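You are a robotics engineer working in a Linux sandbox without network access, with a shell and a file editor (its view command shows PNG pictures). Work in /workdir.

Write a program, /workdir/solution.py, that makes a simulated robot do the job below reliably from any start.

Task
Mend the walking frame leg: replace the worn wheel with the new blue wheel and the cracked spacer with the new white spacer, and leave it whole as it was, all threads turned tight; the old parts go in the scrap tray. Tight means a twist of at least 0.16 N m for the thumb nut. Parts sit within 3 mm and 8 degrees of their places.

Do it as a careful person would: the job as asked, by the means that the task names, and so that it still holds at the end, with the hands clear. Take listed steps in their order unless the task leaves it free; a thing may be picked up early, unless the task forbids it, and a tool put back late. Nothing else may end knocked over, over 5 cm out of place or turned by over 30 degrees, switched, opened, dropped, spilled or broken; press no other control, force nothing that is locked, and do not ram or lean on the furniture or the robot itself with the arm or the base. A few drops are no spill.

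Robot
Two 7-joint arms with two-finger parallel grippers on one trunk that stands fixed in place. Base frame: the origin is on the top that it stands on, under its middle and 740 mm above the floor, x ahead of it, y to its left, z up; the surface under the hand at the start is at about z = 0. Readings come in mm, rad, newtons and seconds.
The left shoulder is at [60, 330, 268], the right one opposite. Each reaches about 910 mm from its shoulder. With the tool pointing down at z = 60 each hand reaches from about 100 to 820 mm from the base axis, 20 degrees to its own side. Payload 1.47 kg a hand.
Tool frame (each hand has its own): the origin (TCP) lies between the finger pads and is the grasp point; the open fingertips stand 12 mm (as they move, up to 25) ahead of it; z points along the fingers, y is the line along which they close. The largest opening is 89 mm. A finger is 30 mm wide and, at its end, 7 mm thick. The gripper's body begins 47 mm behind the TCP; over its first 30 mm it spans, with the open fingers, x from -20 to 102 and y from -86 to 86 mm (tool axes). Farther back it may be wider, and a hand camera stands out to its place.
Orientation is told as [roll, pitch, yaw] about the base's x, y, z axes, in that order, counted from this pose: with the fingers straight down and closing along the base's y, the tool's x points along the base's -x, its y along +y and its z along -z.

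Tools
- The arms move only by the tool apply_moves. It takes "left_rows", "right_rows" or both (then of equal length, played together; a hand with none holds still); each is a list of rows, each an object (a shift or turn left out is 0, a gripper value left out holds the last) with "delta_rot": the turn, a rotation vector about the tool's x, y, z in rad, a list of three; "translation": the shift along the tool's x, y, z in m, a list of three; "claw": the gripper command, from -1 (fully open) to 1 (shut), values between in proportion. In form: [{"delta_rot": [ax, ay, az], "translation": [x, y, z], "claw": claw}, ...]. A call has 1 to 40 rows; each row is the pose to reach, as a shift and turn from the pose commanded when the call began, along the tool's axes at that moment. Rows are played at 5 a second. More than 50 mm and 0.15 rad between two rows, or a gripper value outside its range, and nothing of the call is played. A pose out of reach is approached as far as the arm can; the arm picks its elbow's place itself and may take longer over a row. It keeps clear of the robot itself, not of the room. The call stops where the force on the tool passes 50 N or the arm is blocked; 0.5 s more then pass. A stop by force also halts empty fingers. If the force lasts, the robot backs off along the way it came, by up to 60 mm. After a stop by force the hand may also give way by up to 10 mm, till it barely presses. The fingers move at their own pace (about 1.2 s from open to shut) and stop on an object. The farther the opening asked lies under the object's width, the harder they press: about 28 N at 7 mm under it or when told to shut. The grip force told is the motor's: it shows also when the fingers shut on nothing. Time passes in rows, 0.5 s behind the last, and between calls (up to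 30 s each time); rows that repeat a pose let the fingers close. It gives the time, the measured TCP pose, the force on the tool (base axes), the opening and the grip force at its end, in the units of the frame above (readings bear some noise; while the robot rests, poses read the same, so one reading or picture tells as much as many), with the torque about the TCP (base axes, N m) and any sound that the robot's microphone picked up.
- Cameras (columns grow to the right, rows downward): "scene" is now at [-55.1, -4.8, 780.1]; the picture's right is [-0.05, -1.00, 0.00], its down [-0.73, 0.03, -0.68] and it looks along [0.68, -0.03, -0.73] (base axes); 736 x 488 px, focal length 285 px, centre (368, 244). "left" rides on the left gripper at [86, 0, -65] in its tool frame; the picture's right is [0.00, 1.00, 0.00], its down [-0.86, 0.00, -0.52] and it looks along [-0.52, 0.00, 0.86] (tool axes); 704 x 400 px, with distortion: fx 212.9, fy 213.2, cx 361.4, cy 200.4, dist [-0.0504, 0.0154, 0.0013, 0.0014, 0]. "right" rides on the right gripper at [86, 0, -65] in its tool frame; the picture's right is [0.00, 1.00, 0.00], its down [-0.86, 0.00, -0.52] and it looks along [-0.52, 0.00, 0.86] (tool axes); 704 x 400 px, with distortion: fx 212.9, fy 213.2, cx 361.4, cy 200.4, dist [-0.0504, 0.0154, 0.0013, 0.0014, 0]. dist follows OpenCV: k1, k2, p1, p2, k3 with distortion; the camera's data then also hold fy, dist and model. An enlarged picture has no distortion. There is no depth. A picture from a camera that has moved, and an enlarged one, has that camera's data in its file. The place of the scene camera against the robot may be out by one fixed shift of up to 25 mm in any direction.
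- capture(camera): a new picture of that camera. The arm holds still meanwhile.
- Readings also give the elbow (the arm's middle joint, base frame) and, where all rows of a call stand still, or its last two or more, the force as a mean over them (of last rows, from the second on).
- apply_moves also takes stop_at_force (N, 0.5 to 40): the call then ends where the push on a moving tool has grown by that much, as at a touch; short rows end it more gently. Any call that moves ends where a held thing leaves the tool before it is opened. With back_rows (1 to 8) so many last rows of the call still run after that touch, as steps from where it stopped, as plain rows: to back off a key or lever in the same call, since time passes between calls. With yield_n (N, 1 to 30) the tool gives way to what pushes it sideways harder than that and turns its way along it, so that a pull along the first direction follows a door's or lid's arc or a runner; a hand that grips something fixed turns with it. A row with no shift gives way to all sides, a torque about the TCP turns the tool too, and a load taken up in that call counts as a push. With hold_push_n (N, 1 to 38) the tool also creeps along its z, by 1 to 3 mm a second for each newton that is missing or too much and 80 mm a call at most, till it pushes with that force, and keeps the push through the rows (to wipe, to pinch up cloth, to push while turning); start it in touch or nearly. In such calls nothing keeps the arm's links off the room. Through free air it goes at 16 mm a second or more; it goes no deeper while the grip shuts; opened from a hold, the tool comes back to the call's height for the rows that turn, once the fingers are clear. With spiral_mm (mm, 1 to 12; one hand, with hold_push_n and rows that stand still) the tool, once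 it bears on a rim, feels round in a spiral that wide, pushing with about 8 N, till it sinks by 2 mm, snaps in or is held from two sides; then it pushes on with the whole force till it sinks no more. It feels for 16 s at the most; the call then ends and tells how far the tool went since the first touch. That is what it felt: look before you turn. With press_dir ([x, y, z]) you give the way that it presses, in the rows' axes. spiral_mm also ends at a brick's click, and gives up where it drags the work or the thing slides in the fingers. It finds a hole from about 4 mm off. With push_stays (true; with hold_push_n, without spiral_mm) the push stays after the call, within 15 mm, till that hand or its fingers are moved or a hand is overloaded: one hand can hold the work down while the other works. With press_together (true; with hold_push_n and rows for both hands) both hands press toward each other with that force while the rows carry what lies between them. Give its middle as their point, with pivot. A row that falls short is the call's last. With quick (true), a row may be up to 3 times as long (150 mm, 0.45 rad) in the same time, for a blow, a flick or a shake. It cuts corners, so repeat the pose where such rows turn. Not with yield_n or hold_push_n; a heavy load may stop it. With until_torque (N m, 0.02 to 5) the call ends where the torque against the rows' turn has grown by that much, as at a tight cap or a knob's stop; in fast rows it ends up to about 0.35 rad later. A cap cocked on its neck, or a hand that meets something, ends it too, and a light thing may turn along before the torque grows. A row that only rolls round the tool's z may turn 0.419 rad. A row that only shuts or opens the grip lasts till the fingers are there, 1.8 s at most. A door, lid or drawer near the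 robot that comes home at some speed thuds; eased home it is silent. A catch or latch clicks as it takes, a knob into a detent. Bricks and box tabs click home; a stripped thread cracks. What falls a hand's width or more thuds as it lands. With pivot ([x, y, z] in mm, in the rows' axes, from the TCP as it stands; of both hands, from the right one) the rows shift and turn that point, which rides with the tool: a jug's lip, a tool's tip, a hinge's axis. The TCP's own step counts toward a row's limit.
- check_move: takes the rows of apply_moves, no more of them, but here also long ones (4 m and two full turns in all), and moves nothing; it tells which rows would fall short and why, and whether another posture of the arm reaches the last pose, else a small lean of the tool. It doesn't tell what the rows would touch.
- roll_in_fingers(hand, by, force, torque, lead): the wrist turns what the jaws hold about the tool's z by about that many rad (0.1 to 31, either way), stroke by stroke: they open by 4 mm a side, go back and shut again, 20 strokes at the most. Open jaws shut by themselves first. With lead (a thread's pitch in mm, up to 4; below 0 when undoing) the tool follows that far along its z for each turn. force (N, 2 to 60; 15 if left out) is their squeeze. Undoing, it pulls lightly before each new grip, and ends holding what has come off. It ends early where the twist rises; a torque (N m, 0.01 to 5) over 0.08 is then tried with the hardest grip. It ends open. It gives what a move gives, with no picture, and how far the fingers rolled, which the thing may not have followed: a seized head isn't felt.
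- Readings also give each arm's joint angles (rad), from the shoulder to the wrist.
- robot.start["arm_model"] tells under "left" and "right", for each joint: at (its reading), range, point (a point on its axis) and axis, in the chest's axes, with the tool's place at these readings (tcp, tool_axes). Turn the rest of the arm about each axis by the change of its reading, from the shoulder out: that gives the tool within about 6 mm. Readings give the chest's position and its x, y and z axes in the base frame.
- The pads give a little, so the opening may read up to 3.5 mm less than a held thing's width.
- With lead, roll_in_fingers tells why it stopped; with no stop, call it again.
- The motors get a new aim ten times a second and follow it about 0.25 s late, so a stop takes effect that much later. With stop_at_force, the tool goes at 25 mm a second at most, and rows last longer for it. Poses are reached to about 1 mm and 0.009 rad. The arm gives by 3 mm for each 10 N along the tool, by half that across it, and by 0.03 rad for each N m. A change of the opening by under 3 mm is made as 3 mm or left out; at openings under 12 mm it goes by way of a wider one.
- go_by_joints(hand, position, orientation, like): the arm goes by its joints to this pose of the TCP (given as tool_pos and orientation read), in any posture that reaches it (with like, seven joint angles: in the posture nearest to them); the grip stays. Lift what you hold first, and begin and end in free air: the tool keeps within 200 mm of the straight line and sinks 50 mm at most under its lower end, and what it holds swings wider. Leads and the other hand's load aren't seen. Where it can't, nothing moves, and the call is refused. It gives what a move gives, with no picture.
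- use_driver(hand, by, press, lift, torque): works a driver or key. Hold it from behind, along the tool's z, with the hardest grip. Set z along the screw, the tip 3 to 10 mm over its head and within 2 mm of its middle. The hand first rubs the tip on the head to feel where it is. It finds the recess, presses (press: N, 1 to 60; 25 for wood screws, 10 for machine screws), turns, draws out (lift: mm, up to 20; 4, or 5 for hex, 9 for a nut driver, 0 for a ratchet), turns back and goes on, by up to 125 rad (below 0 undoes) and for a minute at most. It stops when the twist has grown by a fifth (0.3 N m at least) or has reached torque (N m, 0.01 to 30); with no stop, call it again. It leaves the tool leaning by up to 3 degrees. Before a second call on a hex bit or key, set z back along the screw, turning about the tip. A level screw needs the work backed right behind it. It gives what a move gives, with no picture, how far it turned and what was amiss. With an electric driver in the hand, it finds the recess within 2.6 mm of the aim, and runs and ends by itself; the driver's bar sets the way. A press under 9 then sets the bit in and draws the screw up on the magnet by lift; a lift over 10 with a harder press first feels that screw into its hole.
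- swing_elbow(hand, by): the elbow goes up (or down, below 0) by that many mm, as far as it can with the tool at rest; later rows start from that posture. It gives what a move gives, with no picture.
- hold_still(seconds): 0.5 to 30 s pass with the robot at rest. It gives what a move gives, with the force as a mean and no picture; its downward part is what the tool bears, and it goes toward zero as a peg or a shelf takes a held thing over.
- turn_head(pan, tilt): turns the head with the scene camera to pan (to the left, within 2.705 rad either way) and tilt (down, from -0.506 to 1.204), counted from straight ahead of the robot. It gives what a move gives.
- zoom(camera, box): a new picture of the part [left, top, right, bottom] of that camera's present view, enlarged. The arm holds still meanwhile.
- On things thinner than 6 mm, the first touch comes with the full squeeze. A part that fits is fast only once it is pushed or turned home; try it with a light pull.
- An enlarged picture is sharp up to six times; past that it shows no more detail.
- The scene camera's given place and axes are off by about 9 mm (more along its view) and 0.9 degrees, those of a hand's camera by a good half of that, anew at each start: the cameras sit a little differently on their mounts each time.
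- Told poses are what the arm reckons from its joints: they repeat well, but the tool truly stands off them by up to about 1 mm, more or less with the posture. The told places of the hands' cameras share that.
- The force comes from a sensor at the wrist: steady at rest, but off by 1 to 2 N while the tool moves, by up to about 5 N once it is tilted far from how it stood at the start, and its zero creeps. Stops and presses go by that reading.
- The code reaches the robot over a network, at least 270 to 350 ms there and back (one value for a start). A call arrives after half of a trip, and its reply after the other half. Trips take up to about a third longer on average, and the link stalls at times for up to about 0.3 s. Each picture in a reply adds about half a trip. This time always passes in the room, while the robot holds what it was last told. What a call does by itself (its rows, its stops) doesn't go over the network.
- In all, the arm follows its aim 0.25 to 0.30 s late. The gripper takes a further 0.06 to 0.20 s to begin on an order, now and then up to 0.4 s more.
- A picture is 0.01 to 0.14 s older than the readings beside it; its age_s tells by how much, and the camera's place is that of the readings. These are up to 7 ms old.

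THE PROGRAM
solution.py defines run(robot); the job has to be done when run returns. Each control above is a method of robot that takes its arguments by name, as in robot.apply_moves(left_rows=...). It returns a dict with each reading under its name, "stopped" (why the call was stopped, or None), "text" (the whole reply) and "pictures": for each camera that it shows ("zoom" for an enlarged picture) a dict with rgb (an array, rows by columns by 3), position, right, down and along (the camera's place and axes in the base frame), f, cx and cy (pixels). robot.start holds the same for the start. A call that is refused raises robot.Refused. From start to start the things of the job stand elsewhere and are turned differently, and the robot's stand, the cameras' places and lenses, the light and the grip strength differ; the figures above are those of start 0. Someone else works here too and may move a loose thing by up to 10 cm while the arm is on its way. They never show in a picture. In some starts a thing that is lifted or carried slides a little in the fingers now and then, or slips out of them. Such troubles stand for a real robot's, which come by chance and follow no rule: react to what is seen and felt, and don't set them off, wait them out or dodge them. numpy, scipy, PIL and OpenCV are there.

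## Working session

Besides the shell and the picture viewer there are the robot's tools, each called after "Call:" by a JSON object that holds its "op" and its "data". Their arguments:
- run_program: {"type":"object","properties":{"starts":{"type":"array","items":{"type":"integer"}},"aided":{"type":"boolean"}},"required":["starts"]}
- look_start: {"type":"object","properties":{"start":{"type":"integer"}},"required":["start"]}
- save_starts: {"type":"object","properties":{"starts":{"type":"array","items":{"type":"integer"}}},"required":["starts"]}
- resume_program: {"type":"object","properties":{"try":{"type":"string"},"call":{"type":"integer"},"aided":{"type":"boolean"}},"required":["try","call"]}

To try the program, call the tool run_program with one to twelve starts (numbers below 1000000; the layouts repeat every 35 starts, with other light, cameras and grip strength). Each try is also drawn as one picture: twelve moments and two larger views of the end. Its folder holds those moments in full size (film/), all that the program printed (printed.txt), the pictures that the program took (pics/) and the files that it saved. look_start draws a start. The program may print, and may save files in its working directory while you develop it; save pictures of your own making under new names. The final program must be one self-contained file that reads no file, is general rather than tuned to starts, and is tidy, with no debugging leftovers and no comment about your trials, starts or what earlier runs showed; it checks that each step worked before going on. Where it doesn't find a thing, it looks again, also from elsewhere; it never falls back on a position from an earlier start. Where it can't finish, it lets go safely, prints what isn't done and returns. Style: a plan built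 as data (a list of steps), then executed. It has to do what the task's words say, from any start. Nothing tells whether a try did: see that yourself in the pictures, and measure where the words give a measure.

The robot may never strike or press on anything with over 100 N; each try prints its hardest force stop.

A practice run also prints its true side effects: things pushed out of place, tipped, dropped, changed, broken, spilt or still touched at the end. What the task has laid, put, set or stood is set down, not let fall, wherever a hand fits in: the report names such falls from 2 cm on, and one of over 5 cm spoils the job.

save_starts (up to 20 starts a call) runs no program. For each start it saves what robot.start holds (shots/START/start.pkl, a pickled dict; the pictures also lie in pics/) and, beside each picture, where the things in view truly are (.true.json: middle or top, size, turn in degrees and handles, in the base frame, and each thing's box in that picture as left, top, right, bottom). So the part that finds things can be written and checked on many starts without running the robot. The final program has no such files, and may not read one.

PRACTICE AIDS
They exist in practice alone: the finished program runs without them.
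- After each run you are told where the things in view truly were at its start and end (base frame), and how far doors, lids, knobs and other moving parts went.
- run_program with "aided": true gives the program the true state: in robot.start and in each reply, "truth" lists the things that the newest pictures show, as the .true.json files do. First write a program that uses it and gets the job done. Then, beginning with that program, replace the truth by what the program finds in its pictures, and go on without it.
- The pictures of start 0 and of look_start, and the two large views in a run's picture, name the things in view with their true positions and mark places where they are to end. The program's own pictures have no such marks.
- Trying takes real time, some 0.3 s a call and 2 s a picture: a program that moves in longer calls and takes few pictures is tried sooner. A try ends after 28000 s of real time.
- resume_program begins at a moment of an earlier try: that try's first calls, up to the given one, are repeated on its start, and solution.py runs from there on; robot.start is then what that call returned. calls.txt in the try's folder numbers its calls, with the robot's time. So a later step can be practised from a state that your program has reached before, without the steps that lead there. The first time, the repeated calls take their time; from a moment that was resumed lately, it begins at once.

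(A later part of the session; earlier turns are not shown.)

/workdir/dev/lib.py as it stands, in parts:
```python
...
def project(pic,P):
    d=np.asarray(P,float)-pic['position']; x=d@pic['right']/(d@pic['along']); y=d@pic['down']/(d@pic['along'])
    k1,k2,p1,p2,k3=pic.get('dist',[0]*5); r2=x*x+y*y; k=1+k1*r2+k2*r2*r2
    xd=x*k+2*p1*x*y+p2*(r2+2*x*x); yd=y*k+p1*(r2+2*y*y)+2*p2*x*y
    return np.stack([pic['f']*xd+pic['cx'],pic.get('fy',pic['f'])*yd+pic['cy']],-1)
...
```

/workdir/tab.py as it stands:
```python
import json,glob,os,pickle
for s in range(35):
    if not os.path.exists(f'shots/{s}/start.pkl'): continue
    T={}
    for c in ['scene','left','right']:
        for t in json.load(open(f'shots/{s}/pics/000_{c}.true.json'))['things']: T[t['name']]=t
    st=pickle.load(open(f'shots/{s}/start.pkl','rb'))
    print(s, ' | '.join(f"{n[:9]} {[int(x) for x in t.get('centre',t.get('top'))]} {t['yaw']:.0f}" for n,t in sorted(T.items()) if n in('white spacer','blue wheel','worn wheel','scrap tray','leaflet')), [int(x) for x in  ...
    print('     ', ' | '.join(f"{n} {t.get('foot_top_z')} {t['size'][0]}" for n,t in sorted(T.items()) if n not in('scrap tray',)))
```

Call:
{"op": "resume_program", "data": {"try": "013_start17", "call": 181, "aided": true}}

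```text
start 17: the program ran to its end; ended at 772 s after 34 calls; force stops 0; side effects: walker cap is still touched; picture: runs/014_start17/film.png
truly, at the start (base frame, mm): white spacer middle [631.0, -4.0, 8.0], turned -56.0 degrees; blue wheel middle [545.0, 146.0, 19.0], turned 42.0 degrees; steel collar middle [540.0, -60.0, 111.0], turned 90.0 degrees; thumb nut middle [540.0, -60.0, 124.0], turned 90.0 degrees; end cap middle [540.0, -60.0, 144.0], turned 90.0 degrees; worn wheel middle [540.0, -60.0, 87.0], turned 90.0 degrees; cracked spacer middle [540.0, -60.0, 60.0], turned 90.0 degrees; scrap tray top [657.0, -413.0, 4.0], turned 59.0 degrees; leaflet middle [316.0, -7.0, 133.0], turned 92.0 degrees
truly, at the end (base frame, mm): blue wheel middle [540.0, -60.0, 87.0], turned 43.0 degrees; steel collar middle [540.0, -60.0, 111.0], turned 87.0 degrees; thumb nut middle [540.0, -60.0, 124.0], turned 112.0 degrees; end cap middle [540.0, -57.0, 183.0], turned 86.0 degrees; worn wheel middle [675.0, -382.0, 23.0], turned 92.0 degrees; cracked spacer middle [620.0, -472.0, 12.0], turned -38.0 degrees; scrap tray top [657.0, -413.0, 4.0], turned 59.0 degrees; leaflet middle [316.0, -7.0, 133.0], turned 92.0 degrees; scrap tray middle [657.0, -413.0, 13.0], turned 59.0 degrees
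] M [-0.06, -0.03, 0.0] gap 17.7 27.6 q [0.513, 0.328, -0.002, 1.815, -0.007, 0.995, 0.18] None []
push t 747.9 [540.5, -60.7, 161.9] [0.005, 0.006, -2.805] F [-9.7, -5.3, 16.7] M [-0.07, 0.01, 0.0] gap 17.7 28.2 q [0.513, 0.328, 0.0, 1.815, -0.007, 0.995, 0.18] None []
push t 749.4 [540.8, -60.6, 161.5] [0.005, 0.007, -2.805] F [-10.3, -5.8, 19.0] M [-0.09, 0.03, 0.0] gap 17.7 27.9 q [0.513, 0.328, 0.0, 1.815, -0.007, 0.993, 0.18] None []
push t 750.9 [540.5, -60.9, 160.3] [0.005, 0.005, -2.805] F [-12.7, -7.0, 20.9] M [-0.09, -0.03, 0.03] gap 17.7 27.2 q [0.513, 0.33, 0.0, 1.819, -0.007, 0.99, 0.18] None ['heard: snap']
push t 752.4 [540.5, -60.9, 160.2] [0.005, 0.007, -2.805] F [-13.4, -7.2, 23.7] M [-0.15, 0.0, 0.03] gap 17.7 28.3 q [0.513, 0.328, 0.0, 1.819, -0.009, 0.988, 0.18] None []
push t 753.9 [540.5, -60.9, 160.1] [0.005, 0.007, -2.805] F [-15.2, -8.3, 26.8] M [-0.13, 0.0, 0.02] gap 17.7 28.1 q [0.513, 0.328, 0.0, 1.82, -0.007, 0.986, 0.18] None []
push t 755.4 [541.8, -60.2, 157.8] [0.005, 0.012, -2.805] F [-12.3, -6.6, 24.6] M [-0.13, -0.09, 0.01] gap 17.7 28.1 q [0.513, 0.333, -0.002, 1.822, -0.007, 0.976, 0.18] None []
push t 757.0 [541.8, -60.2, 157.8] [0.003, 0.014, -2.805] F [-12.0, -6.9, 26.4] M [-0.1, -0.08, 0.02] gap 17.7 28.4 q [0.513, 0.332, 0.0, 1.826, -0.007, 0.97, 0.18] None []
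push t 758.5 [541.8, -60.2, 157.7] [0.003, 0.016, -2.805] F [-13.6, -7.8, 29.6] M [-0.14, -0.07, 0.02] gap 17.7 28.0 q [0.513, 0.33, 0.0, 1.827, -0.007, 0.969, 0.18] None []
   TRUTH {'end cap': ([540.0, -60.0, 144.0], 87.0, 2)}
 t 761.1 [541.8, -60.3, 157.6] [0.004, 0.017, -2.805] F [-1.6, 0.0, 0.3] M [0.01, -0.24, 0.0] gap 40.5 0.1 q [0.511, 0.328, 0.0, 1.831, -0.009, 0.965, 0.18] None []
   TRUTH {'end cap': ([540.0, -60.0, 144.0], 87.0, 0)}
top t 766.6 [539.5, -61.0, 170.1] [0.004, -0.002, -2.805] F [-1.0, -1.1, 0.8] M [-0.05, -0.21, -0.02] gap 17.9 27.7 q [0.51, 0.319, 0.003, 1.801, -0.003, 1.023, 0.178] stopped in row 2 (right hand): the force on the tool changed by as much as was asked; the commanded pose now lies on the row's line, as far along as the tool got ["stopped in row 2 (right hand): the force on the tool changed by as much as was asked; the commanded pose now lies on the row's line, as far along as the tool got"]
top t 769.7 [539.6, -60.9, 170.0] [0.005, -0.002, -2.805] F [-9.4, -6.4, 15.9] M [-0.21, 0.0, 0.02] gap 17.9 28.3 q [0.51, 0.321, 0.003, 1.799, -0.005, 1.025, 0.178] None []
   TRUTH {'end cap': ([540.0, -58.0, 183.0], 86.0, 1)}
```

```bash
cd /workdir; cut -c1-400 runs/014_start17/printed.txt | sed 's/q \[[^]]*\]//'
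```

```text
 t 716.2 [540.4, -60.3, 144.0] [-0.004, 0.0, 1.223] F [-1.1, -0.1, 0.2] M [0.01, -0.17, 0.0] gap 50.4 0.2  None []
 t 721.2 [570.1, -60.0, 239.7] [0.002, 0.0, -2.798] F [-1.1, 0.4, 0.3] M [-0.06, -0.17, 0.0] gap 50.4 0.0  None []
cap t 729.2 [659.6, -88.4, 26.5] [-0.002, -0.002, -2.801] F [-1.0, 0.0, 0.6] M [0.01, -0.16, 0.0] gap 17.7 27.8  None []
 t 733.8 [541.6, -59.7, 175.0] [0.002, 0.002, -2.803] F [-0.9, 0.2, -0.1] M [-0.03, -0.13, 0.0] gap 17.7 27.7  None []
spiral t 740.0 [540.1, -60.7, 162.2] [0.005, 0.002, -2.805] F [-1.6, -1.0, 0.8] M [0.01, -0.17, 0.0] gap 17.7 28.1  stopped in row 3 (right hand): it sank and bears again, or is held from two sides; the commanded pose is now the measured one ['the right tool went since the first touch: [-1.4, -0.8, -8.1]', 'stopped in row 3 (right hand): it sank an
   TRUTH {'end cap': ([540.0, -60.0, 145.0], 90.0, 1)}
push t 742.0 [540.4, -60.8, 162.2] [0.005, 0.003, -2.805] F [-2.5, -1.4, 3.3] M [0.02, -0.17, 0.01] gap 17.7 28.1  None []
push t 743.5 [540.5, -60.8, 162.1] [0.005, 0.003, -2.805] F [-4.3, -2.2, 6.7] M [-0.01, -0.11, 0.0] gap 17.7 27.8  None []
push t 744.9 [540.5, -60.7, 162.0] [0.005, 0.003, -2.805] F [-6.3, -3.2, 10.2] M [-0.04, -0.07, 0.0] gap 17.7 28.1  None []
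push t 746.4 [540.5, -60.7, 162.0] [0.005, 0.006, -2.805] F [-7.9, -4.3, 13.6] M [-0.06, -0.03, 0.0] gap 17.7 27.6  None []
push t 747.9 [540.5, -60.7, 161.9] [0.005, 0.006, -2.805] F [-9.7, -5.3, 16.7] M [-0.07, 0.01, 0.0] gap 17.7 28.2  None []
push t 749.4 [540.8, -60.6, 161.5] [0.005, 0.007, -2.805] F [-10.3, -5.8, 19.0] M [-0.09, 0.03, 0.0] gap 17.7 27.9  None []
push t 750.9 [540.5, -60.9, 160.3] [0.005, 0.005, -2.805] F [-12.7, -7.0, 20.9] M [-0.09, -0.03, 0.03] gap 17.7 27.2  None ['heard: snap']
push t 752.4 [540.5, -60.9, 160.2] [0.005, 0.007, -2.805] F [-13.4, -7.2, 23.7] M [-0.15, 0.0, 0.03] gap 17.7 28.3  None []
push t 753.9 [540.5, -60.9, 160.1] [0.005, 0.007, -2.805] F [-15.2, -8.3, 26.8] M [-0.13, 0.0, 0.02] gap 17.7 28.1  None []
push t 755.4 [541.8, -60.2, 157.8] [0.005, 0.012, -2.805] F [-12.3, -6.6, 24.6] M [-0.13, -0.09, 0.01] gap 17.7 28.1  None []
push t 757.0 [541.8, -60.2, 157.8] [0.003, 0.014, -2.805] F [-12.0, -6.9, 26.4] M [-0.1, -0.08, 0.02] gap 17.7 28.4  None []
push t 758.5 [541.8, -60.2, 157.7] [0.003, 0.016, -2.805] F [-13.6, -7.8, 29.6] M [-0.14, -0.07, 0.02] gap 17.7 28.0  None []
   TRUTH {'end cap': ([540.0, -60.0, 144.0], 87.0, 2)}
 t 761.1 [541.8, -60.3, 157.6] [0.004, 0.017, -2.805] F [-1.6, 0.0, 0.3] M [0.01, -0.24, 0.0] gap 40.5 0.1  None []
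   TRUTH {'end cap': ([540.0, -60.0, 144.0], 87.0, 0)}
top t 766.6 [539.5, -61.0, 170.1] [0.004, -0.002, -2.805] F [-1.0, -1.1, 0.8] M [-0.05, -0.21, -0.02] gap 17.9 27.7  stopped in row 2 (right hand): the force on the tool changed by as much as was asked; the commanded pose now lies on the row's line, as far along as the tool got ["stopped in row 2 (right hand): the force on the tool changed by as m
top t 769.7 [539.6, -60.9, 170.0] [0.005, -0.002, -2.805] F [-9.4, -6.4, 15.9] M [-0.21, 0.0, 0.02] gap 17.9 28.3  None []
   TRUTH {'end cap': ([540.0, -58.0, 183.0], 86.0, 1)}
```

Call:
{"op": "save_starts", "data": {"starts": [41,44,50,63,76,79,85,35,36,37,38,39,40,42,43,45]}}

```text
shots/41: start.pkl, pics/000_scene.true.json, pics/000_right.true.json, pics/000_left.true.json
shots/44: start.pkl, pics/000_scene.true.json, pics/000_right.true.json, pics/000_left.true.json
shots/50: start.pkl, pics/000_scene.true.json, pics/000_right.true.json, pics/000_left.true.json
shots/63: start.pkl, pics/000_scene.true.json, pics/000_right.true.json, pics/000_left.true.json
shots/76: start.pkl, pics/000_scene.true.json, pics/000_right.true.json, pics/000_left.true.json
shots/79: start.pkl, pics/000_scene.true.json, pics/000_right.true.json, pics/000_left.true.json
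shots/85: start.pkl, pics/000_scene.true.json, pics/000_right.true.json, pics/000_left.true.json
shots/35: start.pkl, pics/000_scene.true.json, pics/000_right.true.json, pics/000_left.true.json
shots/36: start.pkl, pics/000_scene.true.json, pics/000_right.true.json, pics/000_left.true.json
shots/37: start.pkl, pics/000_scene.true.json, pics/000_right.true.json, pics/000_left.true.json
shots/38: start.pkl, pics/000_scene.true.json, pics/000_right.true.json, pics/000_left.true.json
shots/39: start.pkl, pics/000_scene.true.json, pics/000_right.true.json, pics/000_left.true.json
shots/40: start.pkl, pics/000_scene.true.json, pics/000_right.true.json, pics/000_left.true.json
shots/42: start.pkl, pics/000_scene.true.json, pics/000_right.true.json, pics/000_left.true.json
shots/43: start.pkl, pics/000_scene.true.json, pics/000_right.true.json, pics/000_left.true.json
shots/45: start.pkl, pics/000_scene.true.json, pics/000_right.true.json, pics/000_left.true.json
```

```bash
cd /workdir
sed -i 's/range(35)/[6,41,76,9,44,79,15,50,85,63,0,35,1,36,2,37,3,38,4,39,5,40,7,42,8,43,10,45]/' tab.py; python3 tab.py | grep -v '^    ' | cut -c1-220
```

```text
6 blue whee [482, 254, 19] 139 | leaflet [414, 13, 123] 22 | scrap tra [708, -286, 4] 89 [350, 177, 435] [362, -148, 436]
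41 blue whee [482, 254, 19] 139 | leaflet [414, 13, 123] 22 | scrap tra [708, -286, 4] 89 [353, 169, 360] [370, -127, 370]
76 blue whee [482, 254, 19] 139 | leaflet [414, 13, 123] 22 | scrap tra [708, -286, 4] 89 | worn whee [540, -10, 87] 85 [362, 148, 352] [351, -173, 373]
9 blue whee [625, 322, 19] 22 | scrap tra [759, -141, 4] 94 | white spa [801, 188, 8] -138 | worn whee [590, 90, 87] 90 [326, 216, 391] [370, -124, 363]
44 blue whee [625, 322, 19] 22 | scrap tra [759, -141, 4] 94 | white spa [801, 188, 8] -138 | worn whee [590, 90, 87] 90 [353, 169, 336] [379, -97, 364]
79 blue whee [625, 322, 19] 22 | scrap tra [759, -141, 4] 94 | white spa [801, 188, 8] -138 | worn whee [590, 90, 87] 90 [325, 217, 374] [384, -77, 374]
15 blue whee [711, 192, 19] 85 | leaflet [496, -191, 101] -166 | scrap tra [643, -472, 4] 126 | white spa [500, 57, 8] -21 [373, 119, 426] [309, -239, 396]
50 blue whee [711, 192, 19] 85 | leaflet [496, -191, 101] -166 | scrap tra [643, -472, 4] 126 | white spa [500, 57, 8] -21 [387, 57, 307] [325, -216, 430]
85 blue whee [711, 192, 19] 85 | leaflet [496, -191, 101] -166 | scrap tra [643, -472, 4] 126 | white spa [500, 57, 8] -21 | worn whee [540, -110, 87] 94 [382, 84, 412] [382, -260, 332]
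63 blue whee [597, 137, 19] -107 | leaflet [365, -72, 133] 101 | scrap tra [735, -281, 4] 88 | white spa [809, -1, 8] -9 | worn whee [590, -60, 87] 90 [376, 107, 381] [351, -172, 434]
0 blue whee [636, 41, 19] 41 | leaflet [403, -186, 133] 86 | scrap tra [746, -452, 4] 73 | white spa [622, 163, 8] -119 | worn whee [640, -110, 87] 90 [381, 87, 422] [365, -282, 366]
35 blue whee [636, 41, 19] 41 | leaflet [403, -186, 133] 86 | scrap tra [746, -452, 4] 73 | white spa [622, 163, 8] -119 | worn whee [640, -110, 87] 90 [381, 88, 338] [346, -183, 350]
1 blue whee [640, 58, 19] -175 | leaflet [382, -53, 133] 91 | scrap tra [757, -442, 4] 94 | white spa [748, 102, 8] 166 | worn whee [640, -110, 87] 90 [380, 92, 389] [319, -225, 435]
36 blue whee [640, 58, 19] -175 | leaflet [382, -53, 133] 91 | scrap tra [757, -442, 4] 94 | white spa [748, 102, 8] 166 | worn whee [640, -110, 87] 90 [376, 105, 365] [380, -263, 332]
2 blue whee [683, 122, 19] -55 | leaflet [323, 16, 133] 91 | scrap tra [632, -351, 4] 91 | white spa [457, -31, 8] 10 | worn whee [540, -10, 87] 90 [378, 99, 436] [351, -169, 408]
37 blue whee [683, 122, 19] -54 | leaflet [323, 16, 133] 91 | scrap tra [632, -351, 4] 91 | white spa [457, -31, 8] 10 | worn whee [540, -10, 87] 90 [366, 139, 404] [340, -194, 436]
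3 blue whee [541, 373, 19] -34 | leaflet [310, 33, 133] 99 | scrap tra [691, -76, 4] 86 | white spa [567, 215, 8] -99 | worn whee [540, 90, 87] 90 [342, 188, 348] [383, -77, 383]
38 blue whee [541, 373, 19] -34 | leaflet [310, 33, 133] 99 | scrap tra [691, -76, 4] 86 | white spa [567, 215, 8] -99 | worn whee [540, 90, 87] 90 [369, 277, 345] [379, -99, 425]
4 blue whee [573, 255, 19] -34 | leaflet [290, 2, 133] 91 | scrap tra [687, -218, 4] 81 | white spa [534, 67, 8] -107 | worn whee [540, -10, 87] 90 [369, 130, 371] [347, -179, 435]
39 blue whee [573, 255, 19] -34 | leaflet [290, 2, 133] 91 | scrap tra [687, -218, 4] 81 | white spa [534, 67, 8] -107 | worn whee [540, -10, 87] 90 [368, 133, 399] [368, -130, 358]
5 blue whee [793, -190, 19] -1 | leaflet [414, -114, 133] 93 | scrap tra [771, -432, 4] 60 | white spa [578, 56, 8] -39 | worn whee [640, -110, 87] 90 [488, 79, 367] [343, -310, 335]
40 blue whee [793, -190, 19] -1 | leaflet [414, -114, 133] 93 | scrap tra [771, -431, 4] 60 | white spa [578, 56, 8] -39 | worn whee [640, -110, 87] 90 [383, 80, 350] [395, -360, 330]
7 blue whee [630, 179, 19] -111 | leaflet [384, -55, 133] 98 | scrap tra [723, -351, 4] 67 | white spa [829, 96, 8] 41 | worn whee [590, -60, 87] 90 [370, 127, 429] [336, -200, 426]
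42 blue whee [630, 178, 19] -111 | leaflet [384, -55, 133] 98 | scrap tra [723, -351, 4] 67 | white spa [829, 96, 8] 41 | worn whee [590, -60, 87] 90 [377, 574, 355] [352, -168, 367]
8 blue whee [639, 225, 19] 93 | leaflet [355, -66, 133] 96 | scrap tra [675, -337, 4] 62 | white spa [583, 99, 8] 71 | worn whee [590, -10, 87] 90 [368, 131, 417] [349, -177, 329]
43 blue whee [639, 225, 19] 93 | leaflet [355, -66, 133] 96 | scrap tra [675, -337, 4] 62 | white spa [583, 99, 8] 71 | worn whee [590, -10, 87] 90 [374, 113, 337] [355, -165, 420]
10 blue whee [579, 164, 19] -79 | leaflet [325, -6, 133] 90 | scrap tra [692, -365, 4] 69 | white spa [816, -38, 8] -176 | worn whee [590, -10, 87] 90 [376, 105, 372] [352, -168, 410]
45 blue whee [579, 164, 19] -79 | leaflet [325, -6, 133] 90 | scrap tra [692, -365, 4] 69 | white spa [816, -38, 8] -176 | worn whee [590, -10, 87] 90 [371, 123, 408] [356, -160, 383]
```

```bash
cd /workdir; cat > dev/an.py <<'E'
exec(open('/workdir/dev/lib.py').read())
import json,pickle,glob
from PIL import Image
np.set_printoptions(precision=2,suppress=True,linewidth=150)
def load(f):
    p=json.load(open(f.replace('.png','.json'))); p={k:(np.array(v) if isinstance(v,list) else v) for k,v in p.items()}
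    p['rgb']=np.array(Image.open(f).convert('RGB')); return p
def ortho(pic,x0,x1,y0,y1,z,res):
    X,Y=np.meshgrid(np.arange(x1,x0,-res),np.arange(y1,y0,-res),indexing='ij')
    uv=project(pic,np.stack([X,Y,np.full_like(X,z,dtype=float)],-1)).astype(np.float32)
    return cv2.remap(pic['rgb'],uv[...,0],uv[...,1],cv2.INTER_LINEAR)
def grid(im,x1,y1,res,step):
    im=im.copy()
    for i,x in enumerate(np.arange(x1,x1-im.shape[0]*res,-step)):
        r=int((x1-x)/res); cv2.line(im,(0,r),(im.shape[1],r),(255,255,0),1); cv2.putText(im,str(int(x)),(0,r+12),0,0.4,(255,0,0))
    for y in np.arange(y1,y1-im.shape[1]*res,-step):
        c=int((y1-y)/res); cv2.line(im,(c,0),(c,im.shape[0]),(255,255,0),1); cv2.putText(im,str(int(y)),(c,24),0,0.4,(255,0,0))
    return im
E
cat > t.py <<'E'
exec(open('dev/an.py').read())
a=load('runs/010_start17/pics/105_zoom.png'); b=load('runs/006_start17/pics/052_right.png'); c=load('runs/006_start17/pics/025_right.png')
print(b['position'],c['position'])
ims=[grid(ortho(b,400,700,-350,50,z,0.6),700,50,0.6,50) for z in (0,12,35,58)]
Image.fromarray(np.vstack([np.hstack(ims[:2]),np.hstack(ims[2:])])).save('m.png')
st=pickle.load(open('shots/17/start.pkl','rb'))['pictures']
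ims=[grid(ortho(st[k],150,500,-300,300,z,0.9),500,300,0.9,50) for z in (0,265) for k in ('scene','left')]
Image.fromarray(np.vstack([np.hstack(ims[:2]),np.hstack(ims[2:])])).save('m2.png')
E
python3 t.py
```

```text
[453.2 -60.9 265.3] [ 478.5 -351.2  294.1]
```

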